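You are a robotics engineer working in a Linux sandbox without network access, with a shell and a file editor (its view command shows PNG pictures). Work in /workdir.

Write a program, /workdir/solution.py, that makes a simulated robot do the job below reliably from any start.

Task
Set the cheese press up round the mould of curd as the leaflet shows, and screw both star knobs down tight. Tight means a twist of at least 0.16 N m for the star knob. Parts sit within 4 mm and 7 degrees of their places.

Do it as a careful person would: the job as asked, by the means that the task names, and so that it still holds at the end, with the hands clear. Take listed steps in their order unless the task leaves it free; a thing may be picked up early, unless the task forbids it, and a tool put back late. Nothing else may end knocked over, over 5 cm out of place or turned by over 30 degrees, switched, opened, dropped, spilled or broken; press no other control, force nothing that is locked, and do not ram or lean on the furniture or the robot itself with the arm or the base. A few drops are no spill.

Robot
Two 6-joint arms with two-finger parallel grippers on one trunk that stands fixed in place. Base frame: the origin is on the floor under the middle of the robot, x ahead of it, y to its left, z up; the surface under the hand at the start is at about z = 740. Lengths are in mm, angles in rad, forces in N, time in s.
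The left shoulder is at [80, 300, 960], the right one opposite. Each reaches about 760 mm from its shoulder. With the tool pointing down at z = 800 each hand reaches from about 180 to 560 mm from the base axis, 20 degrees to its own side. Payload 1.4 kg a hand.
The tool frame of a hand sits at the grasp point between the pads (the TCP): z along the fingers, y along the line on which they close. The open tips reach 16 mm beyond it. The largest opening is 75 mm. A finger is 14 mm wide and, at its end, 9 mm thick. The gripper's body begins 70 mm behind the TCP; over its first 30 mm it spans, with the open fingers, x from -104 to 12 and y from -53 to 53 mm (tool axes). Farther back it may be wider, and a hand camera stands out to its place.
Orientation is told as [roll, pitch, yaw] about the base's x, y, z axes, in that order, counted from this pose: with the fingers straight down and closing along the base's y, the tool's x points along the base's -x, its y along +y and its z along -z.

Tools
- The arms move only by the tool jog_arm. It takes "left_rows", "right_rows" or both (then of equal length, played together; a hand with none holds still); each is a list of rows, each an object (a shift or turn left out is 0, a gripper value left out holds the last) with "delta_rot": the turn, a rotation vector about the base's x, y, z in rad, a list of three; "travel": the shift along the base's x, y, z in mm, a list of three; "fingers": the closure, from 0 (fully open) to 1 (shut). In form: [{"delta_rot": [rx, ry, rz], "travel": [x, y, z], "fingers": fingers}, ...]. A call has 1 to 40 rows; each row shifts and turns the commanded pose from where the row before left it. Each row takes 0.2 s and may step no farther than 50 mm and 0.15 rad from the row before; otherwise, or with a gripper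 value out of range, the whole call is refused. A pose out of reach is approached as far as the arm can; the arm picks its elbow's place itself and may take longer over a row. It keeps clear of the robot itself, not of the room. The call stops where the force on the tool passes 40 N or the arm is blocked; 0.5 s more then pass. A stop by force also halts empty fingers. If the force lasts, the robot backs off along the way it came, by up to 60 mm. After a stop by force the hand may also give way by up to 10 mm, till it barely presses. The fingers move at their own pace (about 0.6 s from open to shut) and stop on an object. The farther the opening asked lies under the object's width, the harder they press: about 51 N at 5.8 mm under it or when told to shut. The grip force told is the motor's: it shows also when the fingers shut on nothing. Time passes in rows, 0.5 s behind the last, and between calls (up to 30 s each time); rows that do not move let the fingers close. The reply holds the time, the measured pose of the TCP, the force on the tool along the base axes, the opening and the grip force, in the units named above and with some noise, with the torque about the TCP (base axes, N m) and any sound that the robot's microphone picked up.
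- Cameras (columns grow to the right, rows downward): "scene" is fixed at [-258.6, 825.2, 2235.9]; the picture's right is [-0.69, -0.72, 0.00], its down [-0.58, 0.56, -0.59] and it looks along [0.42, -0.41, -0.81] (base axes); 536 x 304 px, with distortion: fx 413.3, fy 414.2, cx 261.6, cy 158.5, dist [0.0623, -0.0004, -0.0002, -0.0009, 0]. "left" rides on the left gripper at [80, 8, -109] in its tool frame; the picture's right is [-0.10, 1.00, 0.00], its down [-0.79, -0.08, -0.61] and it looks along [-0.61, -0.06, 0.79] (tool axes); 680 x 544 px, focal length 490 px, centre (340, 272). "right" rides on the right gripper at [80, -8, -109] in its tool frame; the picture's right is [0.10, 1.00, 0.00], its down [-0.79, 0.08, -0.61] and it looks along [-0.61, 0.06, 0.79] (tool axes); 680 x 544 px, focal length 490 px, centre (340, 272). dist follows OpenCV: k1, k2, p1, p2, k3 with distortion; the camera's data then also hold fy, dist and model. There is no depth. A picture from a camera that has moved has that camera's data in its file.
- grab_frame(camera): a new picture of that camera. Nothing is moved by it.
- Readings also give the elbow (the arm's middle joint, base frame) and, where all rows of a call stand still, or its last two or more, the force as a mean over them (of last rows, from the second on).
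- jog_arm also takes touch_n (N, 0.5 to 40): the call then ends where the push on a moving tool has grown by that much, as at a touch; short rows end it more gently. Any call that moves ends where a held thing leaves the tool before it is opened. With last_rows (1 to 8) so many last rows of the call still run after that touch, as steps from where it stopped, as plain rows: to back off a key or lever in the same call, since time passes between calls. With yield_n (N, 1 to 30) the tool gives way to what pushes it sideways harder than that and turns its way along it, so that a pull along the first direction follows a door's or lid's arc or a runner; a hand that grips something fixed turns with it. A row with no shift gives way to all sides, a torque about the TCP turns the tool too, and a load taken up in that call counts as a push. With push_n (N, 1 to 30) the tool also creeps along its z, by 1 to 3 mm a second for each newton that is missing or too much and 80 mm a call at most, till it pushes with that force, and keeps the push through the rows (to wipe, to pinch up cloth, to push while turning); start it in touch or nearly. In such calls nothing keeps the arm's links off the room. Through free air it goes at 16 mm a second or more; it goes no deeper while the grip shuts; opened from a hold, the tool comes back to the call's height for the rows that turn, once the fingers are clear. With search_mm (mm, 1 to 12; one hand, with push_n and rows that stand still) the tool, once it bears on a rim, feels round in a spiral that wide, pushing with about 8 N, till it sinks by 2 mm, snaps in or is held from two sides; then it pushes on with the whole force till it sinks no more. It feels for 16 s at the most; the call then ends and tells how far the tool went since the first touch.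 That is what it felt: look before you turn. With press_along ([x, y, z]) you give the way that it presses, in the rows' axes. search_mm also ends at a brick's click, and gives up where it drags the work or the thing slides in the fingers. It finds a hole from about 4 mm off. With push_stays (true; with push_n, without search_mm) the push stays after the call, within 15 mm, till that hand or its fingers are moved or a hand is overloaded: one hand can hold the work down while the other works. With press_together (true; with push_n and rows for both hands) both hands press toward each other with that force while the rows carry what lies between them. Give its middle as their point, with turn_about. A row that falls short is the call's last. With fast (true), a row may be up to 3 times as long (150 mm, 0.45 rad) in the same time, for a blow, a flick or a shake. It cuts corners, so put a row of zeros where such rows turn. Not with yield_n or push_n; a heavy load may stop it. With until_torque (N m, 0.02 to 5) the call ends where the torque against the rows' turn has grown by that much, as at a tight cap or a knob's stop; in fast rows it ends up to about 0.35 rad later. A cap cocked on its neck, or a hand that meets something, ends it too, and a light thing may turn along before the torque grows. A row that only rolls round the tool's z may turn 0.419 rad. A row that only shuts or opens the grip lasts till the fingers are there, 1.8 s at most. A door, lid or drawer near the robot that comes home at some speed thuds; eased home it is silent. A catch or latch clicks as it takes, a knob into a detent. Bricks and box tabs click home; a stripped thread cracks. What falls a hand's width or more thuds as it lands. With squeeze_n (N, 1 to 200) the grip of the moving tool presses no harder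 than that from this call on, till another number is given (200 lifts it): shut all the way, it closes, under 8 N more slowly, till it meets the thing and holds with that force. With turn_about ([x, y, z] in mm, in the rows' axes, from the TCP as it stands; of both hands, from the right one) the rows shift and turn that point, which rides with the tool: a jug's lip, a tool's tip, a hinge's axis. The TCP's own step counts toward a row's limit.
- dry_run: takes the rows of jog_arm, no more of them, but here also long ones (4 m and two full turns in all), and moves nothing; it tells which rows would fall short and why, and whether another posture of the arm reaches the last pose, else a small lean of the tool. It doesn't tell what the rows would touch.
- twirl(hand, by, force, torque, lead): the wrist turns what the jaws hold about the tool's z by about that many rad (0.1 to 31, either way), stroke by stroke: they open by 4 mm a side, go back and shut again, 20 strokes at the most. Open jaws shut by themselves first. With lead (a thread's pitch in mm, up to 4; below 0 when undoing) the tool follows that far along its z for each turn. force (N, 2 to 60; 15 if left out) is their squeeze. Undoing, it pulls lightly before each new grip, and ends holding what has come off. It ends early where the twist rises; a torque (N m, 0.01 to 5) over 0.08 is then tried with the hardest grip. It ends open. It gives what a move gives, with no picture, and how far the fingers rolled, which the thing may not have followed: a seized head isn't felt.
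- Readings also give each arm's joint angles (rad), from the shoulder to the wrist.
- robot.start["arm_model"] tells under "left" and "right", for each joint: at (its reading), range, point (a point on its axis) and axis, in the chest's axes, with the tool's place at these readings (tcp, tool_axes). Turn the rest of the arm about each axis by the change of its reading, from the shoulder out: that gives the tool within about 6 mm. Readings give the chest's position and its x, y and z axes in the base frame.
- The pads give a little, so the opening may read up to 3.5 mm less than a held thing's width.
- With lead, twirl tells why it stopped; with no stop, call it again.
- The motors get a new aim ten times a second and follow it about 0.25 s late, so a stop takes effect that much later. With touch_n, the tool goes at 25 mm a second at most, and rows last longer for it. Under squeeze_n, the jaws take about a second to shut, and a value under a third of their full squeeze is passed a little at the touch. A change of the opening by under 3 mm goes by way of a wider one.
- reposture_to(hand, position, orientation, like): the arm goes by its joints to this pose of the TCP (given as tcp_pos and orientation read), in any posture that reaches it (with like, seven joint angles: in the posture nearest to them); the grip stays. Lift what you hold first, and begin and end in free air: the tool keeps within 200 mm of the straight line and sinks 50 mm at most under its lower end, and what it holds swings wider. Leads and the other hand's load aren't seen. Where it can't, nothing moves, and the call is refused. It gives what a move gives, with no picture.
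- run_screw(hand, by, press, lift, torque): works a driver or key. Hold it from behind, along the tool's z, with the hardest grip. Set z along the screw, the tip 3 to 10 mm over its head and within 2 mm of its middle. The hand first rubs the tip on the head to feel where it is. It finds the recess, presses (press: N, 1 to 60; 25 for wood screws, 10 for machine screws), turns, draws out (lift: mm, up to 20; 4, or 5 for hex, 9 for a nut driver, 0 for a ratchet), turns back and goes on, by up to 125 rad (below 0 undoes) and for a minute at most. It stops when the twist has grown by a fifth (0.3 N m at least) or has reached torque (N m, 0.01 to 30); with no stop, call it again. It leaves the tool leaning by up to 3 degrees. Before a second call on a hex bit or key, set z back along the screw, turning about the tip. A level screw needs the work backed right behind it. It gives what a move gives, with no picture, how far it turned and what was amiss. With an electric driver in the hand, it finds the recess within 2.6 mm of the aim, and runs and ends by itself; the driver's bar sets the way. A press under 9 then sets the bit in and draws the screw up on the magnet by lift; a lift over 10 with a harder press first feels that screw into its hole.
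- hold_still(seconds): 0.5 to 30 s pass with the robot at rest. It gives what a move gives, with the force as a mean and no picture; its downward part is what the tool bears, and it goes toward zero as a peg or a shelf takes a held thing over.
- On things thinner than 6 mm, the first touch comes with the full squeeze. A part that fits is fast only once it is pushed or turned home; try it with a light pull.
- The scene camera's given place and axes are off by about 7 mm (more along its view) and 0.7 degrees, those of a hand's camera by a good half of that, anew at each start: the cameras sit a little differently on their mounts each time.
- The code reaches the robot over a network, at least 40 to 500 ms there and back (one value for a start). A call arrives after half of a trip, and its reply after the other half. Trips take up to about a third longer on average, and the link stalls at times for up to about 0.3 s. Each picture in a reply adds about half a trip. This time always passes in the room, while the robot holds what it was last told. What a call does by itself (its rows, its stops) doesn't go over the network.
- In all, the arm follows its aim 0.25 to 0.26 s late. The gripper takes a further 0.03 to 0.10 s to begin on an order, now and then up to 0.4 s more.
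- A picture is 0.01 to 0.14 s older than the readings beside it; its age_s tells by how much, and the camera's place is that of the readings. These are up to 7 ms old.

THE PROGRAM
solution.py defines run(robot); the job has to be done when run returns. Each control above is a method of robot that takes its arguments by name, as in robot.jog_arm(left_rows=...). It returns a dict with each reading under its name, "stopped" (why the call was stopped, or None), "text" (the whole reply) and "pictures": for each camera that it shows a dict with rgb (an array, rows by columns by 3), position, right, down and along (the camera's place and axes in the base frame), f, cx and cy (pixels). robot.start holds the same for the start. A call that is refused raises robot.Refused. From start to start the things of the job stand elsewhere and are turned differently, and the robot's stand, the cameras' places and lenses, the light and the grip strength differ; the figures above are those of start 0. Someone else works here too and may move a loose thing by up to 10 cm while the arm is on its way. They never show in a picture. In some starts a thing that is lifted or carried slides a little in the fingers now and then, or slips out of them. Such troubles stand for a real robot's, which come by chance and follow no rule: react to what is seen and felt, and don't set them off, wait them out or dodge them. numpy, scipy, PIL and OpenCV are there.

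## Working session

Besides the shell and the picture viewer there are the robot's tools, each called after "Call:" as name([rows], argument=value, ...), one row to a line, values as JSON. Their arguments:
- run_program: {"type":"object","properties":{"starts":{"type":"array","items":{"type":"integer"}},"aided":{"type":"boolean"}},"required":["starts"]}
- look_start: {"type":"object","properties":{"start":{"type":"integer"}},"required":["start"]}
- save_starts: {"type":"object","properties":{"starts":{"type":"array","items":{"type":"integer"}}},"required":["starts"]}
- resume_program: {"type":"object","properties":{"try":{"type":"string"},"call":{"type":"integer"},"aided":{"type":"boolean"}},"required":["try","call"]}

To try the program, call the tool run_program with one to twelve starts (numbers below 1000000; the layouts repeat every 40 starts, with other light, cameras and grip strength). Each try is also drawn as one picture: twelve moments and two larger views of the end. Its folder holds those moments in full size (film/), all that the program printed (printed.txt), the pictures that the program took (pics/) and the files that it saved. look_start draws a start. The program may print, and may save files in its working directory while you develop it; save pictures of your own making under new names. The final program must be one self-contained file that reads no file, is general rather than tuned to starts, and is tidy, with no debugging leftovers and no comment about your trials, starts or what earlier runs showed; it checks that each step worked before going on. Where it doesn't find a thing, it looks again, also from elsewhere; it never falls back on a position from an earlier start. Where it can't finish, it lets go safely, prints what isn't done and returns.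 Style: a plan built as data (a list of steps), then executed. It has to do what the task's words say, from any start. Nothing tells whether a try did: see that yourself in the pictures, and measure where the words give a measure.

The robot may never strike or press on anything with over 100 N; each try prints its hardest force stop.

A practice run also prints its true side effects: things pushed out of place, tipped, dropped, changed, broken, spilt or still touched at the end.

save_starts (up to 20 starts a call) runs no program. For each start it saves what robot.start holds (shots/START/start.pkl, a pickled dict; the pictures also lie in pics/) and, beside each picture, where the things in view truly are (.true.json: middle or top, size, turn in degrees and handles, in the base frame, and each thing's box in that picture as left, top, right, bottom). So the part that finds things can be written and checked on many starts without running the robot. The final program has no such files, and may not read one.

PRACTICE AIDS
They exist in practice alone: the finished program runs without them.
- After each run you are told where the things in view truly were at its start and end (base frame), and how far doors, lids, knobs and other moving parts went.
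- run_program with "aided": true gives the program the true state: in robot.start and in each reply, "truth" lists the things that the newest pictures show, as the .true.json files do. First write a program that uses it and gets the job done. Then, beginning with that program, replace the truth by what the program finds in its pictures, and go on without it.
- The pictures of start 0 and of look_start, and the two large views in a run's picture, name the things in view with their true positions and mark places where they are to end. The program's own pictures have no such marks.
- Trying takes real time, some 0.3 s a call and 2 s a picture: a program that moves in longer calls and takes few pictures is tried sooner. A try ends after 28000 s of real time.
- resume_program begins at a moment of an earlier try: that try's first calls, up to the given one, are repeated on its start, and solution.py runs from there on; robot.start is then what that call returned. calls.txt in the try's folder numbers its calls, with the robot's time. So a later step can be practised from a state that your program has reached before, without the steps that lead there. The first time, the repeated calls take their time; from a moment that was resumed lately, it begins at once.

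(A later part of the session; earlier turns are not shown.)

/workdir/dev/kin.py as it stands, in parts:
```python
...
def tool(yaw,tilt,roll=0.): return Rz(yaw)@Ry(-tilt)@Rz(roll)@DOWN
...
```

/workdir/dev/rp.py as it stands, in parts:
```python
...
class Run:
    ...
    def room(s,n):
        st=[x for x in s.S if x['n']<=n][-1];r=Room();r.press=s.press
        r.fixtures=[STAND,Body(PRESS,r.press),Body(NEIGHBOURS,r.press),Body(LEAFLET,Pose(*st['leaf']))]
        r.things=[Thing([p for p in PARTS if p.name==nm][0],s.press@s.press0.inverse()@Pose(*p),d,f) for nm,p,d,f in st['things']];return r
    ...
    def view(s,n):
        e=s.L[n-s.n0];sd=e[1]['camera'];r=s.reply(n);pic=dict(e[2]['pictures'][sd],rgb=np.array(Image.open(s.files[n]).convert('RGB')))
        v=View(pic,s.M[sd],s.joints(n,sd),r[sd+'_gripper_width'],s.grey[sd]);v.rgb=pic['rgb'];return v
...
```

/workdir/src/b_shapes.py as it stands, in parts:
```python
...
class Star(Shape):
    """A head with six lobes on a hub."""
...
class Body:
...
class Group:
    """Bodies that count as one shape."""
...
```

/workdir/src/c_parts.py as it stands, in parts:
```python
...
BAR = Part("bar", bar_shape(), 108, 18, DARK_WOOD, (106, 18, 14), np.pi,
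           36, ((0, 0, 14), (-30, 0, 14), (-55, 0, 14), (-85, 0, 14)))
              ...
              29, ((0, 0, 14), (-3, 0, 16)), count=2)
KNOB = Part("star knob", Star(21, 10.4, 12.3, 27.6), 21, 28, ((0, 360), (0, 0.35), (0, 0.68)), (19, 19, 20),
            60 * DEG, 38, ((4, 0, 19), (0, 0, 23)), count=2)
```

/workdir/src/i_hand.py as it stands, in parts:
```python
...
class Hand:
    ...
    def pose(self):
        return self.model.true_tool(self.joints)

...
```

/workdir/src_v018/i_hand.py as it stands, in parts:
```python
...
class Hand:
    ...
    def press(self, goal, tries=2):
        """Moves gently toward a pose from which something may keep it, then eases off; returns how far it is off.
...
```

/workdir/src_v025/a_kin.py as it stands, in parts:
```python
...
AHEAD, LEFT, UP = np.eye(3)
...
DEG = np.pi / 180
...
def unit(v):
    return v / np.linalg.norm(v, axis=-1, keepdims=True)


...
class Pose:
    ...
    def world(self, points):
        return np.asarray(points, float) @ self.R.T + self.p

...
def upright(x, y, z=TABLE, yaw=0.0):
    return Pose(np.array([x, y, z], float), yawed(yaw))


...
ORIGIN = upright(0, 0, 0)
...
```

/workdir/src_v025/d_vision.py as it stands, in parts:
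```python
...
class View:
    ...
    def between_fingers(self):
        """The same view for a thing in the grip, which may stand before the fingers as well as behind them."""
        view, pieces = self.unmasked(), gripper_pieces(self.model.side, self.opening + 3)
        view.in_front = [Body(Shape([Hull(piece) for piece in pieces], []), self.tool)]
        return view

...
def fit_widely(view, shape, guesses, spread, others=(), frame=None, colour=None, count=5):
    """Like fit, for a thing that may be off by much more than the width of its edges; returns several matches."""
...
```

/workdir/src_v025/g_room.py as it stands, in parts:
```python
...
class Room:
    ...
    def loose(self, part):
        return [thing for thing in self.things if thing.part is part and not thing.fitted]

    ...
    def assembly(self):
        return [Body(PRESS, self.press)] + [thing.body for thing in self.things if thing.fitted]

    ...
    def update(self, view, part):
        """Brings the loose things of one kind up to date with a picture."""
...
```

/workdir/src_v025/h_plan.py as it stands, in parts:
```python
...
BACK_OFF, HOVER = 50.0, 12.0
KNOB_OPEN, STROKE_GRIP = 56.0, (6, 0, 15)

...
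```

```bash
cd /workdir; export OMP_NUM_THREADS=1; python - <<'E'
import json,glob
f=glob.glob('shots/*/*.true.json')+glob.glob('shots/*/*/*.true.json')
for x in f[:3]:
    d=json.load(open(x));d=d if isinstance(d,list) else d.get('things',d)
    print([t for t in d if 'knob' in str(t.get('name'))][:1])
E
cat > dev/f2.py <<'E'
from rp import *
import re
C=[]
for d in sorted(glob.glob('/workdir/runs/025*')+glob.glob('/workdir/runs/024*'))[::int(sys.argv[1])]:
    R=Run(d);L=open(d+'/lines.txt').read().split('\n');fresh=False
    for l in L:
        if ' lined star' in l: fresh=True
        m=re.search(r'\[(\d+)\] placed star knob was.* seen \[(.*?)\] y(\S+)',l)
        if m and fresh:
            fresh=False;n=int(m[1]);p=np.array(m[2].split(),float);room=R.room(n);v=R.view(n).between_fingers()
            g=room.press@upright(*p,float(m[3])*DEG)
            ms=fit_widely(v,Group(room.assembly()),[ORIGIN],[2.5]*3+[.005]*3,[Body(KNOB.shape,g)],v.camera);sh=max(ms,key=lambda m:m.merit).pose
            oth=[Body(b.shape,sh@b.pose) for b in room.assembly()]
            C.append((v,sh@g,oth,(sh@room.press).world([0,np.sign(p[1])*88,210])))
for a in [(21,10.4,12.3,27.6),(21.4,10.6,12.5,28.1),(21.3,10.6,12.4,28),(21,10.6,12.3,28),(21.5,10.5,12.5,28),(21.4,10.8,12.5,28),(21.4,10.6,12,28),(21.6,10.7,12.6,28.3)]:
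    S=Star(*a);O=[]
    for v,g,oth,true in C:
        m=max(fit_widely(v,S,[g],[2.5,2.5,3,.03,.03,.1],oth),key=lambda m:m.merit);u=unit(np.cross(v.tool.R[:,1],UP));e=m.pose.p-true
        O.append([e@u,e@np.cross(UP,u),e[2],m.score])
    O=np.array(O);print(a,len(O),np.median(O,0),O.std(0),O[:,3].mean().round(3),flush=True)
E
cd dev; python f2.py 1
```

```text
[{'name': 'star knob', 'centre': [396.0, -231.0, 754.0], 'size': [41.0, 41.0, 28.0], 'yaw': -91.0, 'tilt': 0, 'foot_top_z': [740.0, 768.0], 'box': [360, 152, 378, 168]}]
[{'name': 'star knob', 'centre': [396.0, -231.0, 754.0], 'size': [41.0, 41.0, 28.0], 'yaw': -91.0, 'tilt': 0, 'foot_top_z': [740.0, 768.0], 'box': [434, 76, 526, 167]}]
[{'name': 'star knob', 'centre': [396.0, -231.0, 754.0], 'size': [41.0, 41.0, 28.0], 'yaw': -91.0, 'tilt': 0, 'foot_top_z': [740.0, 768.0]}]
(21, 10.4, 12.3, 27.6) 48 [-2.94  0.64  0.67  0.83] [0.7  0.68 0.81 0.05] 0.821
(21.4, 10.6, 12.5, 28.1) 48 [-1.5   0.52 -0.19  0.87] [0.83 0.67 0.8  0.05] 0.863
(21.3, 10.6, 12.4, 28) 48 [-1.66  0.57 -0.03  0.87] [0.78 0.67 0.79 0.05] 0.868
(21, 10.6, 12.3, 28) 48 [-1.88  0.54  0.09  0.82] [0.76 0.65 0.82 0.05] 0.818
(21.5, 10.5, 12.5, 28) 48 [-1.46  0.55 -0.08  0.88] [0.77 0.68 0.82 0.04] 0.87
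(21.4, 10.8, 12.5, 28) 48 [-1.4   0.57 -0.14  0.86] [0.8  0.68 0.8  0.05] 0.851
(21.4, 10.6, 12, 28) 48 [-1.35  0.55 -0.07  0.88] [0.76 0.67 0.8  0.04] 0.868
(21.6, 10.7, 12.6, 28.3) 48 [-1.01  0.51 -0.51  0.84] [0.79 0.66 0.82 0.06] 0.83
```

```bash
cd /workdir/dev; export OMP_NUM_THREADS=1; python - <<'E'
s=open('f2.py').read()
i=s.index('for a in [(21,');j=s.index('\n',i)
s=s[:i]+'for a in [(21.5,10.5,12,28),(21.7,10.5,12,28),(21.9,10.5,12,28),(21.7,10.7,12,28),(21.7,10.6,11.7,28),(21.7,10.6,12.2,28.2),(21.8,10.7,12.2,28.4),(22,10.8,12.3,28.6),(22,10.5,12,28)]:'+s[j:]
open('f2.py','w').write(s)
E
python f2.py 1
```

```text
(21.5, 10.5, 12, 28) 48 [-1.47  0.56 -0.05  0.85] [0.75 0.68 0.82 0.04] 0.849
(21.7, 10.5, 12, 28) 48 [-1.24  0.54 -0.28  0.83] [0.75 0.67 0.84 0.06] 0.816
(21.9, 10.5, 12, 28) 48 [-1.37  0.48 -0.22  0.74] [0.66 0.71 0.81 0.06] 0.739
(21.7, 10.7, 12, 28) 48 [-0.88  0.51 -0.34  0.85] [0.76 0.66 0.84 0.05] 0.845
(21.7, 10.6, 11.7, 28) 48 [-1.05  0.51 -0.32  0.8 ] [0.76 0.66 0.84 0.05] 0.782
(21.7, 10.6, 12.2, 28.2) 48 [-0.72  0.54 -0.53  0.85] [0.71 0.66 0.83 0.04] 0.852
(21.8, 10.7, 12.2, 28.4) 48 [-0.38  0.53 -0.6   0.8 ] [0.81 0.65 0.94 0.08] 0.785
(22, 10.8, 12.3, 28.6) 48 [-1.25  0.43 -0.29  0.59] [0.93 0.7  0.83 0.11] 0.617
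(22, 10.5, 12, 28) 48 [-1.35  0.46 -0.26  0.71] [0.62 0.71 0.82 0.07] 0.71
```

```bash
cd /workdir; export OMP_NUM_THREADS=1; python - <<'E'
s=open('dev/f2.py').read()
i=s.index('for a in [(21');j=s.index('\n',i)
s=s[:i]+'for a in [(21.6,10.7,12.3,28.1),(21.6,10.65,12.4,28.2),(21.5,10.7,12.2,28.1)]:'+s[j:]
open('dev/f2.py','w').write(s)
E
(cd dev; python f2.py 1); awk -F'[][]' -v a=48 -v b=120 '$2>=a && $2<=b' runs/025_start158/lines.txt | grep -vE "  mv" | cut -c1-150; for x in "025_start149 338 346" "024_start153 362 371" "024_start131 84 93"; do set -- $x; echo == $1; awk -F'[][]' -v a=$2 -v b=$3 '$2>=a && $2<=b' runs/$1/lines.txt | cut -c1-150; done
```

```text
(21.6, 10.7, 12.3, 28.1) 48 [-0.87  0.52 -0.4   0.88] [0.76 0.66 0.82 0.05] 0.873
(21.6, 10.65, 12.4, 28.2) 48 [-0.8   0.49 -0.47  0.88] [0.76 0.67 0.81 0.05] 0.867
(21.5, 10.7, 12.2, 28.1) 48 [-1.    0.56 -0.28  0.88] [0.78 0.67 0.81 0.06] 0.869
[50]   open r 28 -> 28.1 0.0 
[51]  match whey tray [449.2 231.  742.7] y12.4 l0.1 shift [3.6 4.4 2.6] sc 0.74 fill 0.92 n233
[53]  match whey tray [449.1 231.  742.6] y12.4 l0.1 shift [-0.1  0.1 -0.1] sc 0.91 fill 0.57 n71
[54]   open r 0 -> 3.9 57.3 
[57]  load shift [-1.1 -0.4 -0.7] turn [ 0.7 -0.1 -1. ] sc 0.77 fill 0.45 n120 
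[60]  load shift [0.1 0.  0.1] turn [-0.1  0.   0.1] sc 0.75 fill 0.54 n120 
[60]  assembly [ 1.4 -3.4  1.8] 0.57 n125
[62]  creep 2 steps [ 0.2 -0.  -1.4] then [ 0.2 -0.  -1.4]
[63]  load shift [ 0.  -0.   0.1] turn [-0.  0.  0.] sc 0.71 fill 0.56 n120 
[63]  assembly [ 1.7 -2.6  1.5] 0.50 n129
[63] lined whey tray (0, 0) [-0.1 -0.8  4.9] tilt 53 head 18
[70]  creep 7 steps [2.1 2.4 6. ] then [2.5 2.4 6.5]
[70] lower whey tray FAILED [2.5 2.4 8.5]
[74]  load shift [-0.  0. -0.] turn [ 0. -0. -0.] sc 0.74 fill 0.54 n120 
[74]  assembly [ 0.1 -1.5  2. ] 0.57 n129
[77]  creep 3 steps [-0.6 -0.3 -0.7] then [-0.6 -0.3 -0.7]
[78]  load shift [-0.  -0.   0.1] turn [-0.  0.  0.] sc 0.71 fill 0.55 n120 
[78]  assembly [ 3.1 -1.6  1.4] 0.54 n129
[79]  creep 1 steps [-0.   1.2 -0.3] then [-0.   1.2 -0.3]
[80]  load shift [-0. -0.  0.] turn [-0. -0.  0.] sc 0.75 fill 0.55 n120 
[80]  assembly [ 3.3 -2.3  1.6] 0.58 n127
[86]  creep 4 steps [-1.6  0.8 -1.5] then [-1.6  0.8 -1.5]
[87]  load shift [0. 0. 0.] turn [-0. -0.  0.] sc 0.74 fill 0.54 n120 
[87]  assembly [ 2.2 -0.7  1.2] 0.51 n129
[87] lined whey tray (-2.5, 0) [-0.5 -0.8  5. ] tilt 53 head 18
[93]  creep 6 steps [2.4 1.6 8. ] then [3.9 0.1 8. ]
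[93] lower whey tray FAILED [ 3.9  0.1 10. ]
[97]  load shift [-0.1 -0.  -0. ] turn [ 0.  -0.  -0.1] sc 0.84 fill 0.53 n120 
[97]  assembly [ 0.5 -2.   2. ] 0.58 n132
[100]  creep 3 steps [-0.5  0.4  0.6] then [-0.5  0.4  0.6]
[101]  load shift [ 0. -0.  0.] turn [-0. -0.  0.] sc 0.82 fill 0.53 n120 
[101]  assembly [ 3.5 -2.4  1.4] 0.55 n122
[102]  creep 1 steps [-2.3  0.6 -2.3] then [-2.3  0.6 -2.3]
[103]  load shift [ 0.  0. -0.] turn [ 0.  0. -0.] sc 0.82 fill 0.54 n120 
[103]  assembly [ 1.6 -2.5  1.2] 0.51 n126
[103] lined whey tray (3, 0) [-0.5  0.6  3.1] tilt 53 head 18
[109]  creep 6 steps [2.6 0.9 1.5] then [2.6 0.9 1.5]
[109] lower whey tray OK [2.6 0.9 3.5]
[110]   open r 14 -> 13.8 0.2 
[113]  assembly [ 2.3 -1.   2. ] 0.58 n139
[113] placed whey tray was [ 7.1 -0.6 22. ] y-30.1 l0.0 seen [ 1.1  0.6 22.1] y-32.0 l0.0 sc 0.74 fill 0.98 n226
[113] STATE 1
[116]  scan 1s moul(682,184)~3
[116] plan mould [682.2 183.8 742. ] y-0.0 l0.0 left tilt 42 at (-2, -42, 70) cost 0.7 yaw -10>-40 direct 1s
[118]   open l 28 -> 27.7 0.1 
[119]  match mould [681.1 183.9 741.9] y-0.0 l0.1 shift [-1.1  0.  -0.1] sc 0.83 fill 0.32 n220
== 025_start149
[338]   mv l 2 [ 426. -178.  765.] err [-0.6 -0.6  1.6] [-0.1 -0.  -0.1] F [-2.4, 3.3, 1.3] w 62.2  
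[339]  match star knob [ 427.7 -178.6  741.4] y8.7 l0.0 shift [ 0.4  1.1 -0.8] sc 0.73 fill 0.31 n89
[340]   mv l 1 [ 427. -177.  764.] err [-1.1 -1.5  0.9] [ 0.1  0.1 -0.1] F [0.5, -1.6, 0.3] w 62.2  
[341]   mv l 1 [ 427. -177.  764.] err [ 0.1 -0.5 -0.9] [ 0.2  0.1 -0. ] F [0.1, -0.5, 0.4] w 62.2  
[342]   open l 0 -> 39.3 49.5 
[343]   mv l 1 [ 426. -178.  790.] err [ -2.4   4.5 -12.9] [ 1.3  0.9 -0. ] F [-0.1, 0.2, -0.8] w 39.3  
[344]   mv l 1 [ 426. -178.  790.] err [0.9 0.3 0.7] [ 0.1  0.1 -0. ] F [1.2, -0.7, -1.7] w 39.3  
[345]  load shift [0. 0. 0.] turn [0. 0. 0.] sc 0.61 fill 0.23 n93 REJECTED 
[345] TROUBLE the star knob has slid in the fingers
[346]   mv l 1 [ 427. -178.  777.] err [ 2.3 -3.1 10.6] [-0.8 -0.5 -0. ] F [-2.5, 1.8, 0.8] w 39.3  
== 024_start153
[362]   mv l 2 [ 365. -185.  802.] err [-2.5 -1.7  2.5] [0.1 0.1 0.1] F [-1.3, 2.8, 0.9] w 62.0  
[363]  match star knob [ 386.6 -212.   744.4] y23.0 l0.0 shift [-0.8 -0.1  3. ] sc 0.71 fill 0.38 n90
[364]   mv l 2 [ 386. -211.  768.] err [ 2.  -2.4  1.3] [-0.4 -0.2 -0.3] F [-5.6, 8.5, 1.7] w 62.0  
[365]  match star knob [ 385.9 -211.6  744.2] y22.4 l0.0 shift [-0.8  0.4 -0.2] sc 0.72 fill 0.43 n90
[366]   mv l 1 [ 385. -210.  768.] err [ 0.3 -0.4 -1.7] [0.3 0.2 0.1] F [-0.5, 0.4, 1.0] w 62.0  
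[367]   mv l 1 [ 385. -210.  768.] err [-0.1  0.6 -2.5] [ 0.4  0.3 -0. ] F [1.2, -2.4, -0.7] w 62.0  
[368]   open l 0 -> 39.9 56.8 
[369]   mv l 1 [ 384. -209.  792.] err [-1.1  2.9 -5.4] [ 0.4  0.3 -0. ] F [0.2, -1.6, -2.0] w 39.9  
[370]  load shift [0. 0. 0.] turn [0. 0. 0.] sc 0.77 fill 0.10 n91 REJECTED 
[370] TROUBLE the star knob has slid in the fingers
[371]   mv l 1 [ 384. -210.  777.] err [ 1.6 -2.4 10.6] [-0.5 -0.3 -0. ] F [-0.6, 1.3, 0.7] w 39.9  
== 024_start131
[84]   open r 28 -> 27.7 0.0 
[85]  match mould [605.1  47.6 742.1] y0.0 l0.1 shift [-0.1  1.2  0.4] sc 0.80 fill 0.62 n197
[86]   mv r 2 [565.  62. 816.] err [ 1.1 -0.   2. ] [0.3 0.1 0. ] F [-2.6, -2.3, -0.2] w 27.7  
[87]  match mould [604.   50.1 742.1] y0.0 l0.1 shift [-1.1  2.5  0. ] sc 0.69 fill 0.66 n194
[88]   mv r 1 [564.  64. 816.] err [1.4 0.6 1. ] [-0.2 -0.1  0.2] F [-0.5, -1.2, 0.4] w 27.7  
[89]   mv r 1 [564.  64. 816.] err [-0.2 -1.8 -6.3] [-0.1  0.1 -0.4] F [-1.5, -0.6, -1.9] w 27.7  
[90]   open r 0 -> 6.9 57.0 
[91]   mv r 1 [564.  64. 838.] err [ -9.6  -6.  -23. ] [-1.9  3.1 -0. ] F [1.1, -0.5, -4.0] w 6.9  
[92]  load shift [0. 0. 0.] turn [0. 0. 0.] sc 0.47 fill 0.76 n187 REJECTED 
[92] TROUBLE the mould has slid in the fingers
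[93]   mv r 3 [581.  87. 824.] err [-6.9  2.4 -1.2] [-2.3  1.   0.6] F [8.7, 7.2, -3.2] w 6.6  
```

```bash
cd /workdir; export OMP_NUM_THREADS=1; python - <<'E'
from dev.ed import sub
sub('src/c_parts.py',('Star(21, 10.4, 12.3, 27.6), 21, 28, ((0, 360), (0, 0.35), (0, 0.68)), (19, 19, 20),','Star(21.6, 10.7, 12.3, 28.1), 21, 28, ((0, 360), (0, 0.35), (0, 0.68)), (19, 19, 20),'))
sub('src/h_plan.py',('56.0, (6, 0, 15)','56.0, (4, 0, 16)'))
E
cat > dev/f3.py <<'E'
"""on-table scans with the present shapes against the logged ones"""
from rp import *
import re
for d in sorted(glob.glob('/workdir/runs/025*'))[::2]:
    R=Run(d);ref=R.room(R.S[0]['n']);room=R.room(R.S[0]['n']);room.things=[t for t in room.things if t.part not in (BAR,KNOB)];t0=time.time()
    ns=[int(m[1]) for m in re.finditer(r'\[(\d+)\]  scan',open(d+'/lines.txt').read()) if 26<int(m[1])<=R.S[0]['n'] and int(m[1]) in R.files]
    for n in sorted(set(ns)):
        v=R.view(n)
        for p in (BAR,KNOB): room.update(v,p)
    print(d[-3:],len(ns),f'{time.time()-t0:.0f}s',[(t.part.name[-4:],min(np.linalg.norm(t.pose.p-o.pose.p) for o in ref.loose(t.part) or [t]).round(1),round(t.doubt,1)) for t in room.things if t.part in (BAR,KNOB)],len(ref.loose(BAR)+ref.loose(KNOB)))
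E
(cd dev; python f3.py); python dev/mk.py
```

```text
137 7 6s [('knob', np.float64(0.7), np.float64(3.1)), ('knob', np.float64(0.4), np.float64(3.6)), ('bar', np.float64(0.8), np.float64(3.4))] 3
139 7 10s [('knob', np.float64(1.0), np.float64(2.9)), ('knob', np.float64(1.0), np.float64(3.3)), ('bar', np.float64(0.1), np.float64(3.1))] 3
144 7 8s [('knob', np.float64(1.9), np.float64(3.0)), ('knob', np.float64(1.3), np.float64(4.3)), ('bar', np.float64(1.6), np.float64(3.0))] 3
149 7 8s [('knob', np.float64(0.2), np.float64(3.1)), ('knob', np.float64(0.9), np.float64(3.1)), ('bar', np.float64(0.3), np.float64(3.0))] 3
152 7 13s [('knob', np.float64(2.1), np.float64(3.0)), ('bar', np.float64(0.4), np.float64(3.6))] 2
156 7 18s [('knob', np.float64(0.7), np.float64(2.8)), ('bar', np.float64(0.5), np.float64(3.1)), ('knob', np.float64(2.3), np.float64(7.7))] 3
```

Call:
run_program(starts=[178,186,192,198,189,170,171,181,160,161,163,166])

```text
start 178: the program ran to its end; ended at 1032 s after 519 calls; force stops 0; side effects: none; picture: runs/026_start178/film.png
truly, at the start (base frame, mm): whey tray middle [544.0, 152.0, 751.0], turned -172.0 degrees; curd mould middle [736.0, 124.0, 779.0], turned -52.0 degrees; press follower middle [527.0, 313.0, 763.0], turned 141.0 degrees; pusher block middle [766.0, 245.0, 761.0], turned -125.0 degrees; pressure bar middle [426.0, -39.0, 749.0], turned -94.0 degrees; press spring middle [429.0, -181.0, 756.0], turned 64.0 degrees; brass collar middle [447.0, -255.0, 748.0], turned -141.0 degrees; press spring middle [493.0, -342.0, 756.0], turned 81.0 degrees; brass collar middle [573.0, -371.0, 748.0], turned 9.0 degrees; star knob middle [586.0, -213.0, 754.0], turned 116.0 degrees; star knob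 middle [513.0, -269.0, 754.0], turned -3.0 degrees; linen tray middle [388.0, 602.0, 758.0], turned -90.0 degrees; press leaflet middle [743.0, -188.0, 873.0], turned -93.0 degrees
truly, at the end (base frame, mm): whey tray middle [553.0, -55.0, 773.0], turned 152.0 degrees; curd mould middle [554.0, -56.0, 806.0], turned -22.0 degrees; press follower middle [553.0, -56.0, 842.0], turned 112.0 degrees; pusher block middle [553.0, -57.0, 852.0], turned -155.0 degrees; pressure bar middle [553.0, -55.0, 882.0], turned -90.0 degrees; press spring middle [552.0, 33.0, 907.0], turned 79.0 degrees; brass collar middle [553.0, 32.0, 931.0], turned -121.0 degrees; press spring middle [554.0, -143.0, 907.0], turned 101.0 degrees; brass collar middle [552.0, -143.0, 931.0], turned 38.0 degrees; star knob middle [553.0, 33.0, 954.0], turned -116.0 degrees; star knob middle [553.0, -143.0, 954.0], turned -164.0 degrees; linen tray middle [388.0, 602.0, 758.0], turned -90.0 degrees; cream spout middle [427.0, -620.0, 757.0], turned 100.0 degrees
calls 519 cpu 188 troubles 0

start 186: the program ran to its end; ended at 949 s after 477 calls; force stops 0; side effects: none; picture: runs/026_start186/film.png
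truly, at the start (base frame, mm): whey tray middle [438.0, 239.0, 751.0], turned 95.0 degrees; curd mould middle [586.0, 253.0, 779.0], turned -8.0 degrees; press follower middle [690.0, 374.0, 763.0], turned 82.0 degrees; pusher block middle [553.0, 389.0, 761.0], turned -59.0 degrees; pressure bar middle [388.0, 31.0, 749.0], turned -82.0 degrees; press spring middle [499.0, -190.0, 756.0], turned 4.0 degrees; brass collar middle [544.0, -143.0, 748.0], turned -120.0 degrees; press spring middle [458.0, -108.0, 756.0], turned 177.0 degrees; brass collar middle [350.0, -299.0, 748.0], turned -5.0 degrees; star knob middle [519.0, -322.0, 754.0], turned 10.0 degrees; star knob middle [393.0, -202.0, 754.0], turned 138.0 degrees; cream spout middle [377.0, -520.0, 757.0], turned 100.0 degrees; press leaflet middle [699.0, -136.0, 873.0], turned -89.0 degrees; tap plug middle [443.0, -655.0, 799.0], turned 90.0 degrees; skim milk spout middle [213.0, -575.0, 757.0], turned 82.0 degrees; tap block middle [443.0, -655.0, 754.0], turned 90.0 degrees
truly, at the end (base frame, mm): whey tray middle [503.0, 44.0, 773.0], turned 165.0 degrees; curd mould middle [503.0, 44.0, 806.0], turned 39.0 degrees; press follower middle [504.0, 44.0, 842.0], turned 26.0 degrees; pusher block middle [504.0, 45.0, 852.0], turned -103.0 degrees; pressure bar middle [504.0, 45.0, 882.0], turned -90.0 degrees; press spring middle [503.0, -44.0, 907.0], turned 21.0 degrees; brass collar middle [504.0, 133.0, 931.0], turned -123.0 degrees; press spring middle [502.0, 134.0, 907.0], turned 137.0 degrees; brass collar middle [502.0, -43.0, 931.0], turned 65.0 degrees; star knob middle [503.0, -43.0, 954.0], turned -136.0 degrees; star knob middle [503.0, 133.0, 954.0], turned -7.0 degrees; cream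 spout middle [377.0, -520.0, 757.0], turned 100.0 degrees; skim milk spout middle [213.0, -575.0, 757.0], turned 82.0 degrees; tap block middle [443.0, -655.0, 754.0], turned 90.0 degrees; linen tray middle [338.0, 702.0, 758.0], turned -90.0 degrees; separator leaflet middle [647.0, -630.0, 873.0], turned -90.0 degrees
calls 477 cpu 182 troubles 0

start 192: the program ran to its end; ended at 1156 s after 592 calls; force stops 0; side effects: none; picture: runs/026_start192/film.png
truly, at the start (base frame, mm): whey tray middle [429.0, 162.0, 751.0], turned -80.0 degrees; curd mould middle [642.0, 148.0, 779.0], turned -87.0 degrees; press follower middle [653.0, 276.0, 763.0], turned 138.0 degrees; pusher block middle [323.0, 292.0, 761.0], turned 48.0 degrees; pressure bar middle [374.0, -93.0, 749.0], turned -93.0 degrees; press spring middle [526.0, -379.0, 756.0], turned -68.0 degrees; brass collar middle [395.0, -236.0, 748.0], turned 104.0 degrees; press spring middle [319.0, -85.0, 756.0], turned -140.0 degrees; brass collar middle [457.0, -252.0, 748.0], turned 81.0 degrees; star knob middle [461.0, -360.0, 754.0], turned 141.0 degrees; star knob middle [361.0, -303.0, 754.0], turned -41.0 degrees; press leaflet middle [690.0, -147.0, 873.0], turned -91.0 degrees; linen tray middle [338.0, 602.0, 758.0], turned -90.0 degrees; cream spout middle [377.0, -620.0, 757.0], turned 100.0 degrees
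truly, at the end (base frame, mm): whey tray middle [505.0, -55.0, 773.0], turned -102.0 degrees; curd mould middle [504.0, -55.0, 806.0], turned -91.0 degrees; press follower middle [504.0, -54.0, 842.0], turned 106.0 degrees; pusher block middle [504.0, -53.0, 852.0], turned 7.0 degrees; pressure bar middle [503.0, -56.0, 882.0], turned -90.0 degrees; press spring middle [502.0, -144.0, 907.0], turned -39.0 degrees; brass collar middle [503.0, 32.0, 931.0], turned 134.0 degrees; press spring middle [504.0, 32.0, 907.0], turned -115.0 degrees; brass collar middle [504.0, -144.0, 931.0], turned 91.0 degrees; star knob middle [503.0, -143.0, 954.0], turned -30.0 degrees; star knob middle [503.0, 33.0, 954.0], turned -127.0 degrees; linen tray middle [338.0, 602.0, 758.0], turned -90.0 degrees; cream spout middle [377.0, -620.0, 757.0], turned 100.0 degrees; skim milk spout middle [213.0, -675.0, 757.0], turned 82.0 degrees; tap plug middle [443.0, -755.0, 799.0], turned 90.0 degrees
While trying to fit the mould: the mould is not where it was.
While trying to fit the collar on the left rod: the collar does not go in.
calls 592 cpu 196 troubles 2

start 198: the program ran to its end; ended at 44 s after 32 calls; force stops 0; side effects: none; picture: runs/026_start198/film.png
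truly, at the start (base frame, mm): whey tray middle [446.0, 227.0, 751.0], turned -168.0 degrees; curd mould middle [683.0, 185.0, 779.0], turned 48.0 degrees; press follower middle [504.0, 358.0, 763.0], turned 2.0 degrees; pusher block middle [410.0, 100.0, 761.0], turned 180.0 degrees; pressure bar middle [460.0, -53.0, 749.0], turned 90.0 degrees; press spring middle [436.0, -309.0, 756.0], turned 156.0 degrees; press spring middle [557.0, -172.0, 756.0], turned -61.0 degrees; brass collar middle [381.0, -305.0, 748.0], turned -31.0 degrees; star knob middle [489.0, -232.0, 754.0], turned 154.0 degrees; star knob middle [556.0, -334.0, 754.0], turned 63.0 degrees; cream spout middle [427.0, -570.0, 757.0], turned 100.0 degrees; linen tray middle [388.0, 652.0, 758.0], turned -90.0 degrees; press leaflet middle [734.0, -133.0, 873.0], turned -91.0 degrees; skim milk spout middle [263.0, -625.0, 757.0], turned 82.0 degrees; tap plug middle [493.0, -705.0, 799.0], turned 90.0 degrees; tap block middle [493.0, -705.0, 754.0], turned 90.0 degrees
truly, at the end (base frame, mm): whey tray middle [446.0, 227.0, 751.0], turned -168.0 degrees; curd mould middle [683.0, 185.0, 779.0], turned 48.0 degrees; press follower middle [504.0, 358.0, 763.0], turned 2.0 degrees; pusher block middle [410.0, 100.0, 761.0], turned 180.0 degrees; pressure bar middle [460.0, -53.0, 749.0], turned 90.0 degrees; press spring middle [436.0, -309.0, 756.0], turned 156.0 degrees; brass collar middle [392.0, 11.0, 748.0], turned -103.0 degrees; press spring middle [557.0, -172.0, 756.0], turned -61.0 degrees; brass collar middle [381.0, -305.0, 748.0], turned -31.0 degrees; star knob middle [489.0, -232.0, 754.0], turned 154.0 degrees; star knob middle [556.0, -334.0, 754.0], turned 63.0 degrees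; cream spout middle [427.0, -570.0, 757.0], turned 100.0 degrees; skim milk spout middle [263.0, -625.0, 757.0], turned 82.0 degrees; linen tray middle [388.0, 652.0, 758.0], turned -90.0 degrees; tap plug middle [493.0, -705.0, 799.0], turned 90.0 degrees; tap block middle [493.0, -705.0, 754.0], turned 90.0 degrees
Giving up: the left camera did not find the press and its own fingers. Not done: fit the whey tray; fit the mould; fit the follower; fit the pusher block; fit the bar; fit the spring on the left rod; fit the spring on the right rod; fit the collar on the left rod; fit the collar on the right rod; fit the star knob on the left rod; fit the star knob on the right rod; tighten the knob on the left rod; tighten the knob on the right rod.
calls 32 cpu 6 troubles 1

start 189: the program ran to its end; ended at 1150 s after 491 calls; force stops 0; side effects: none; picture: runs/026_start189/film.png
truly, at the start (base frame, mm): whey tray middle [437.0, 284.0, 751.0], turned -91.0 degrees; curd mould middle [634.0, 268.0, 779.0], turned 149.0 degrees; press follower middle [625.0, 420.0, 763.0], turned 133.0 degrees; pusher block middle [459.0, 415.0, 761.0], turned 70.0 degrees; pressure bar middle [379.0, 67.0, 749.0], turned 69.0 degrees; press spring middle [411.0, -97.0, 756.0], turned 136.0 degrees; brass collar middle [356.0, -123.0, 748.0], turned -30.0 degrees; press spring middle [538.0, -195.0, 756.0], turned 95.0 degrees; brass collar middle [406.0, -251.0, 748.0], turned -103.0 degrees; star knob middle [429.0, -182.0, 754.0], turned 69.0 degrees; star knob middle [489.0, -252.0, 754.0], turned 134.0 degrees; cream spout middle [377.0, -520.0, 757.0], turned 100.0 degrees; press leaflet middle [688.0, -79.0, 873.0], turned -90.0 degrees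; tap plug middle [443.0, -655.0, 799.0], turned 90.0 degrees; skim milk spout middle [213.0, -575.0, 757.0], turned 82.0 degrees; tap block middle [443.0, -655.0, 754.0], turned 90.0 degrees
truly, at the end (base frame, mm): whey tray middle [504.0, 46.0, 773.0], turned -157.0 degrees; curd mould middle [504.0, 45.0, 806.0], turned -164.0 degrees; press follower middle [503.0, 45.0, 842.0], turned 93.0 degrees; pusher block middle [503.0, 46.0, 852.0], turned 21.0 degrees; pressure bar middle [503.0, 45.0, 882.0], turned 90.0 degrees; press spring middle [503.0, 134.0, 907.0], turned -160.0 degrees; brass collar middle [503.0, 133.0, 931.0], turned 0.0 degrees; press spring middle [501.0, -43.0, 907.0], turned 109.0 degrees; brass collar middle [503.0, -43.0, 931.0], turned -83.0 degrees; star knob middle [503.0, -43.0, 954.0], turned -83.0 degrees; star knob middle [503.0, 133.0, 954.0], turned -8.0 degrees; cream spout middle [377.0, -520.0, 757.0], turned 100.0 degrees; skim milk spout middle [213.0, -575.0, 757.0], turned 82.0 degrees; tap block middle [443.0, -655.0, 754.0], turned 90.0 degrees; linen tray middle [338.0, 702.0, 758.0], turned -90.0 degrees; separator leaflet middle [647.0, -630.0, 873.0], turned -90.0 degrees
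While trying to fit the star knob on the left rod: the star knob is not where it was.
calls 491 cpu 184 troubles 1

start 170: the program ran to its end; ended at 1132 s after 474 calls; force stops 0; side effects: none; picture: runs/026_start170/film.png
truly, at the start (base frame, mm): whey tray middle [429.0, 138.0, 751.0], turned 89.0 degrees; curd mould middle [648.0, 103.0, 779.0], turned -166.0 degrees; press follower middle [618.0, 257.0, 763.0], turned -141.0 degrees; pusher block middle [490.0, 265.0, 761.0], turned 143.0 degrees; pressure bar middle [325.0, -75.0, 749.0], turned -88.0 degrees; press spring middle [404.0, -323.0, 756.0], turned 104.0 degrees; press spring middle [478.0, -418.0, 756.0], turned -146.0 degrees; brass collar middle [369.0, -403.0, 748.0], turned -101.0 degrees; star knob middle [360.0, -225.0, 754.0], turned 152.0 degrees; star knob middle [460.0, -344.0, 754.0], turned -144.0 degrees; press leaflet middle [649.0, -217.0, 873.0], turned -90.0 degrees; linen tray middle [288.0, 602.0, 758.0], turned -90.0 degrees; cream spout middle [327.0, -620.0, 757.0], turned 100.0 degrees
truly, at the end (base frame, mm): whey tray middle [452.0, -55.0, 773.0], turned 78.0 degrees; curd mould middle [453.0, -56.0, 806.0], turned 170.0 degrees; press follower middle [453.0, -55.0, 842.0], turned -171.0 degrees; pusher block middle [453.0, -55.0, 852.0], turned 113.0 degrees; pressure bar middle [453.0, -54.0, 882.0], turned -90.0 degrees; press spring middle [452.0, 32.0, 907.0], turned 139.0 degrees; brass collar middle [453.0, 33.0, 931.0], turned 122.0 degrees; press spring middle [452.0, -144.0, 907.0], turned -111.0 degrees; brass collar middle [452.0, -143.0, 931.0], turned -59.0 degrees; star knob middle [453.0, 33.0, 954.0], turned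 -23.0 degrees; star knob middle [453.0, -143.0, 954.0], turned 74.0 degrees; linen tray middle [288.0, 602.0, 758.0], turned -90.0 degrees; cream spout middle [327.0, -620.0, 757.0], turned 100.0 degrees; press leaflet middle [649.0, -217.0, 873.0], turned -90.0 degrees
calls 474 cpu 168 troubles 0

start 171: the program ran to its end; ended at 1074 s after 490 calls; force stops 0; side effects: none; picture: runs/026_start171/film.png
truly, at the start (base frame, mm): whey tray middle [436.0, 133.0, 751.0], turned -5.0 degrees; curd mould middle [607.0, 48.0, 779.0], turned 170.0 degrees; press follower middle [448.0, 282.0, 763.0], turned -39.0 degrees; pusher block middle [627.0, 193.0, 761.0], turned 94.0 degrees; pressure bar middle [317.0, -95.0, 749.0], turned -82.0 degrees; press spring middle [291.0, -244.0, 756.0], turned 159.0 degrees; brass collar middle [277.0, -310.0, 748.0], turned 75.0 degrees; press spring middle [345.0, -258.0, 756.0], turned 158.0 degrees; brass collar middle [485.0, -402.0, 748.0], turned 50.0 degrees; star knob middle [379.0, -369.0, 754.0], turned 50.0 degrees; star knob middle [316.0, -461.0, 754.0], turned -144.0 degrees; press leaflet middle [644.0, -255.0, 873.0], turned -90.0 degrees; linen tray middle [288.0, 552.0, 758.0], turned -90.0 degrees; cream spout middle [327.0, -670.0, 757.0], turned 100.0 degrees
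truly, at the end (base frame, mm): whey tray middle [453.0, -106.0, 773.0], turned -12.0 degrees; curd mould middle [452.0, -106.0, 806.0], turned 141.0 degrees; press follower middle [453.0, -106.0, 842.0], turned -69.0 degrees; pusher block middle [454.0, -106.0, 852.0], turned 63.0 degrees; pressure bar middle [454.0, -106.0, 882.0], turned -90.0 degrees; press spring middle [453.0, -17.0, 907.0], turned -172.0 degrees; brass collar middle [454.0, -17.0, 931.0], turned 95.0 degrees; press spring middle [451.0, -193.0, 907.0], turned 173.0 degrees; brass collar middle [452.0, -193.0, 931.0], turned 89.0 degrees; star knob middle [453.0, -17.0, 954.0], turned -86.0 degrees; star knob middle [453.0, -193.0, 954.0], turned 127.0 degrees; linen tray middle [288.0, 552.0, 758.0], turned -90.0 degrees; press leaflet middle [644.0, -255.0, 873.0], turned -90.0 degrees; cream spout middle [327.0, -670.0, 757.0], turned 100.0 degrees
calls 490 cpu 204 troubles 0

start 181: the program ran to its end; ended at 1298 s after 686 calls; force stops 0; side effects: none; picture: runs/026_start181/film.png
truly, at the start (base frame, mm): whey tray middle [449.0, 145.0, 751.0], turned 85.0 degrees; curd mould middle [701.0, 71.0, 779.0], turned 44.0 degrees; press follower middle [580.0, 276.0, 763.0], turned -83.0 degrees; pusher block middle [592.0, 102.0, 761.0], turned 178.0 degrees; pressure bar middle [416.0, -87.0, 749.0], turned -93.0 degrees; press spring middle [520.0, -353.0, 756.0], turned -51.0 degrees; brass collar middle [398.0, -441.0, 748.0], turned 54.0 degrees; press spring middle [552.0, -444.0, 756.0], turned -141.0 degrees; brass collar middle [433.0, -382.0, 748.0], turned -101.0 degrees; star knob middle [419.0, -253.0, 754.0], turned 137.0 degrees; star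 knob middle [580.0, -327.0, 754.0], turned 70.0 degrees; skim milk spout middle [263.0, -725.0, 757.0], turned 82.0 degrees; cream spout middle [427.0, -670.0, 757.0], turned 100.0 degrees; linen tray middle [388.0, 552.0, 758.0], turned -90.0 degrees; tap plug middle [493.0, -805.0, 799.0], turned 90.0 degrees; tap block middle [493.0, -805.0, 754.0], turned 90.0 degrees
truly, at the end (base frame, mm): whey tray middle [552.0, -106.0, 773.0], turned 79.0 degrees; curd mould middle [553.0, -106.0, 806.0], turned 75.0 degrees; press follower middle [554.0, -106.0, 842.0], turned -113.0 degrees; pusher block middle [555.0, -106.0, 852.0], turned 168.0 degrees; pressure bar middle [553.0, -106.0, 882.0], turned -90.0 degrees; press spring middle [552.0, -17.0, 907.0], turned -10.0 degrees; brass collar middle [553.0, -193.0, 931.0], turned 84.0 degrees; press spring middle [553.0, -194.0, 907.0], turned -127.0 degrees; brass collar middle [553.0, -17.0, 931.0], turned -61.0 degrees; star knob middle [553.0, -17.0, 954.0], turned -23.0 degrees; star knob middle [553.0, -193.0, 954.0], turned -89.0 degrees; linen tray middle [388.0, 552.0, 758.0], turned -90.0 degrees; cream spout middle [427.0, -670.0, 757.0], turned 100.0 degrees; skim milk spout middle [263.0, -725.0, 757.0], turned 82.0 degrees
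While trying to fit the spring on the right rod: the spring does not go in.
calls 686 cpu 211 troubles 1

start 160: the program ran to its end; ended at 245 s after 103 calls; force stops 0; side effects: none; picture: runs/026_start160/film.png
truly, at the start (base frame, mm): whey tray middle [490.0, 323.0, 751.0], turned 111.0 degrees; curd mould middle [718.0, 278.0, 779.0], turned -130.0 degrees; press follower middle [665.0, 431.0, 763.0], turned 3.0 degrees; pusher block middle [404.0, 453.0, 761.0], turned -157.0 degrees; pressure bar middle [434.0, 109.0, 749.0], turned -95.0 degrees; press spring middle [410.0, -29.0, 756.0], turned -148.0 degrees; brass collar middle [480.0, -186.0, 748.0], turned 23.0 degrees; press spring middle [419.0, -253.0, 756.0], turned -88.0 degrees; brass collar middle [500.0, -123.0, 748.0], turned -106.0 degrees; star knob middle [476.0, -267.0, 754.0], turned 58.0 degrees; star knob middle [417.0, -150.0, 754.0], turned -136.0 degrees; cream spout middle [427.0, -470.0, 757.0], turned 100.0 degrees; skim milk spout middle [263.0, -525.0, 757.0], turned 82.0 degrees; separator leaflet middle [697.0, -580.0, 873.0], turned -90.0 degrees; press leaflet middle [750.0, -50.0, 873.0], turned -89.0 degrees
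truly, at the end (base frame, mm): whey tray middle [552.0, 94.0, 773.0], turned 168.0 degrees; curd mould middle [788.0, 258.0, 779.0], turned -130.0 degrees; press follower middle [665.0, 431.0, 763.0], turned 3.0 degrees; pressure bar middle [434.0, 109.0, 749.0], turned -95.0 degrees; press spring middle [410.0, -29.0, 756.0], turned -148.0 degrees; brass collar middle [480.0, -186.0, 748.0], turned 23.0 degrees; press spring middle [419.0, -253.0, 756.0], turned -88.0 degrees; brass collar middle [500.0, -123.0, 748.0], turned -106.0 degrees; star knob middle [476.0, -267.0, 754.0], turned 58.0 degrees; star knob middle [417.0, -150.0, 754.0], turned -136.0 degrees; cream spout middle [427.0, -470.0, 757.0], turned 100.0 degrees; skim milk spout middle [263.0, -525.0, 757.0], turned 82.0 degrees; tap plug middle [493.0, -605.0, 799.0], turned 90.0 degrees; tap block middle [493.0, -605.0, 754.0], turned 90.0 degrees; separator drum middle [248.0, -730.0, 778.0], turned 90.0 degrees; separator leaflet middle [697.0, -580.0, 873.0], turned -90.0 degrees
While trying to fit the mould: the mould is not where it was.
While trying to fit the mould: no hand can bring the mould to its place.
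While trying to fit the mould: no hand can bring the mould to its place.
While trying to fit the mould: no hand can bring the mould to its place.
While trying to fit the mould: no hand can bring the mould to its place.
While trying to fit the mould: no hand can bring the mould to its place.
While trying to fit the mould: no hand can bring the mould to its place.
While trying to fit the mould: no hand can bring the mould to its place.
Giving up: it was not possible to fit the mould. Not done: fit the mould; fit the follower; fit the pusher block; fit the bar; fit the spring on the left rod; fit the spring on the right rod; fit the collar on the left rod; fit the collar on the right rod; fit the star knob on the left rod; fit the star knob on the right rod; tighten the knob on the left rod; tighten the knob on the right rod.
calls 103 cpu 113 troubles 9

start 161: the program ran to its end; ended at 1040 s after 515 calls; force stops 0; side effects: none; picture: runs/026_start161/film.png
truly, at the start (base frame, mm): whey tray middle [437.0, 212.0, 751.0], turned 91.0 degrees; curd mould middle [693.0, 212.0, 779.0], turned 65.0 degrees; press follower middle [587.0, 346.0, 763.0], turned -163.0 degrees; pusher block middle [557.0, 207.0, 761.0], turned 163.0 degrees; pressure bar middle [419.0, 25.0, 749.0], turned -117.0 degrees; press spring middle [544.0, -148.0, 756.0], turned -167.0 degrees; brass collar middle [579.0, -367.0, 748.0], turned 131.0 degrees; press spring middle [464.0, -171.0, 756.0], turned 18.0 degrees; brass collar middle [400.0, -157.0, 748.0], turned -145.0 degrees; star knob middle [555.0, -302.0, 754.0], turned 12.0 degrees; star knob middle [457.0, -267.0, 754.0], turned 137.0 degrees; cream spout middle [427.0, -570.0, 757.0], turned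 100.0 degrees; linen tray middle [388.0, 652.0, 758.0], turned -90.0 degrees; press leaflet middle [733.0, -126.0, 873.0], turned -93.0 degrees; skim milk spout middle [263.0, -625.0, 757.0], turned 82.0 degrees; tap plug middle [493.0, -705.0, 799.0], turned 90.0 degrees
truly, at the end (base frame, mm): whey tray middle [555.0, -5.0, 773.0], turned 79.0 degrees; curd mould middle [555.0, -6.0, 806.0], turned 41.0 degrees; press follower middle [554.0, -6.0, 842.0], turned 167.0 degrees; pusher block middle [555.0, -7.0, 852.0], turned 143.0 degrees; pressure bar middle [553.0, -5.0, 882.0], turned 90.0 degrees; press spring middle [552.0, 82.0, 907.0], turned 163.0 degrees; brass collar middle [553.0, -92.0, 931.0], turned -169.0 degrees; press spring middle [552.0, -94.0, 907.0], turned 28.0 degrees; brass collar middle [552.0, 83.0, 931.0], turned -116.0 degrees; star knob middle [553.0, -93.0, 954.0], turned -141.0 degrees; star knob middle [553.0, 83.0, 954.0], turned -8.0 degrees; cream spout middle [427.0, -570.0, 757.0], turned 100.0 degrees; skim milk spout middle [263.0, -625.0, 757.0], turned 82.0 degrees; linen tray middle [388.0, 652.0, 758.0], turned -90.0 degrees; tap plug middle [493.0, -705.0, 799.0], turned 90.0 degrees; tap block middle [493.0, -705.0, 754.0], turned 90.0 degrees
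calls 515 cpu 189 troubles 0

start 163: the program ran to its end; ended at 1063 s after 516 calls; force stops 0; side effects: none; picture: runs/026_start163/film.png
truly, at the start (base frame, mm): whey tray middle [360.0, 318.0, 751.0], turned 87.0 degrees; curd mould middle [632.0, 252.0, 779.0], turned -158.0 degrees; press follower middle [537.0, 367.0, 763.0], turned 92.0 degrees; pusher block middle [411.0, 464.0, 761.0], turned 133.0 degrees; pressure bar middle [319.0, 80.0, 749.0], turned -97.0 degrees; press spring middle [363.0, -82.0, 756.0], turned -127.0 degrees; brass collar middle [470.0, -54.0, 748.0], turned 179.0 degrees; press spring middle [289.0, -145.0, 756.0], turned 93.0 degrees; brass collar middle [338.0, -168.0, 748.0], turned -173.0 degrees; star knob middle [396.0, -231.0, 754.0], turned -91.0 degrees; star knob middle [465.0, -225.0, 754.0], turned -27.0 degrees; cream spout middle [327.0, -470.0, 757.0], turned 100.0 degrees; tap plug middle [393.0, -605.0, 799.0], turned 90.0 degrees; tap block middle [393.0, -605.0, 754.0], turned 90.0 degrees; separator leaflet middle [597.0, -580.0, 873.0], turned -90.0 degrees; press leaflet middle [644.0, -55.0, 873.0], turned -90.0 degrees
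truly, at the end (base frame, mm): whey tray middle [454.0, 95.0, 773.0], turned 23.0 degrees; curd mould middle [453.0, 96.0, 806.0], turned -121.0 degrees; pusher block middle [454.0, 95.0, 852.0], turned 82.0 degrees; pressure bar middle [452.0, 95.0, 882.0], turned -90.0 degrees; press spring middle [452.0, 183.0, 907.0], turned -86.0 degrees; brass collar middle [453.0, 183.0, 931.0], turned 120.0 degrees; press spring middle [453.0, 8.0, 907.0], turned 118.0 degrees; brass collar middle [453.0, 8.0, 931.0], turned -162.0 degrees; star knob middle [453.0, 183.0, 954.0], turned 104.0 degrees; star knob middle [453.0, 7.0, 954.0], turned 162.0 degrees; cream spout middle [327.0, -470.0, 757.0], turned 100.0 degrees; tap plug middle [393.0, -605.0, 799.0], turned 90.0 degrees; tap block middle [393.0, -605.0, 754.0], turned 90.0 degrees; skim milk spout middle [163.0, -525.0, 757.0], turned 82.0 degrees; separator leaflet middle [597.0, -580.0, 873.0], turned -90.0 degrees; linen tray middle [288.0, 752.0, 758.0], turned -90.0 degrees
While trying to fit the mould: the mould is not where it was.
calls 516 cpu 190 troubles 1

start 166: the program ran to its end; ended at 1053 s after 483 calls; force stops 0; side effects: none; picture: runs/026_start166/film.png
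truly, at the start (base frame, mm): whey tray middle [320.0, 284.0, 751.0], turned 83.0 degrees; curd mould middle [591.0, 201.0, 779.0], turned 55.0 degrees; press follower middle [517.0, 340.0, 763.0], turned -134.0 degrees; pusher block middle [295.0, 405.0, 761.0], turned -135.0 degrees; pressure bar middle [260.0, -25.0, 749.0], turned -88.0 degrees; press spring middle [302.0, -241.0, 756.0], turned 81.0 degrees; brass collar middle [381.0, -118.0, 748.0], turned 157.0 degrees; press spring middle [295.0, -169.0, 756.0], turned -7.0 degrees; brass collar middle [325.0, -93.0, 748.0], turned 121.0 degrees; star knob middle [344.0, -291.0, 754.0], turned 82.0 degrees; star knob middle [424.0, -184.0, 754.0], turned 146.0 degrees; press leaflet middle [587.0, -107.0, 873.0], turned -91.0 degrees; cream spout middle [277.0, -520.0, 757.0], turned 100.0 degrees; separator leaflet middle [547.0, -630.0, 873.0], turned -90.0 degrees; tap block middle [343.0, -655.0, 754.0], turned 90.0 degrees; skim milk spout middle [113.0, -575.0, 757.0], turned 82.0 degrees
truly, at the end (base frame, mm): whey tray middle [404.0, 45.0, 773.0], turned 37.0 degrees; curd mould middle [405.0, 44.0, 806.0], turned 39.0 degrees; press follower middle [404.0, 44.0, 842.0], turned -164.0 degrees; pusher block middle [404.0, 45.0, 852.0], turned 65.0 degrees; pressure bar middle [404.0, 45.0, 882.0], turned -90.0 degrees; press spring middle [403.0, -42.0, 907.0], turned 90.0 degrees; brass collar middle [403.0, -43.0, 931.0], turned 157.0 degrees; brass collar middle [402.0, 133.0, 931.0], turned 129.0 degrees; star knob middle [403.0, -43.0, 954.0], turned -69.0 degrees; star knob middle [403.0, 133.0, 954.0], turned 8.0 degrees; cream spout middle [277.0, -520.0, 757.0], turned 100.0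 degrees; tap plug middle [343.0, -655.0, 799.0], turned 90.0 degrees; separator leaflet middle [547.0, -630.0, 873.0], turned -90.0 degrees; tap block middle [343.0, -655.0, 754.0], turned 90.0 degrees; skim milk spout middle [113.0, -575.0, 757.0], turned 82.0 degrees; linen tray middle [238.0, 702.0, 758.0], turned -90.0 degrees
While trying to fit the bar: the bar is not where it was.
calls 483 cpu 196 troubles 1
```

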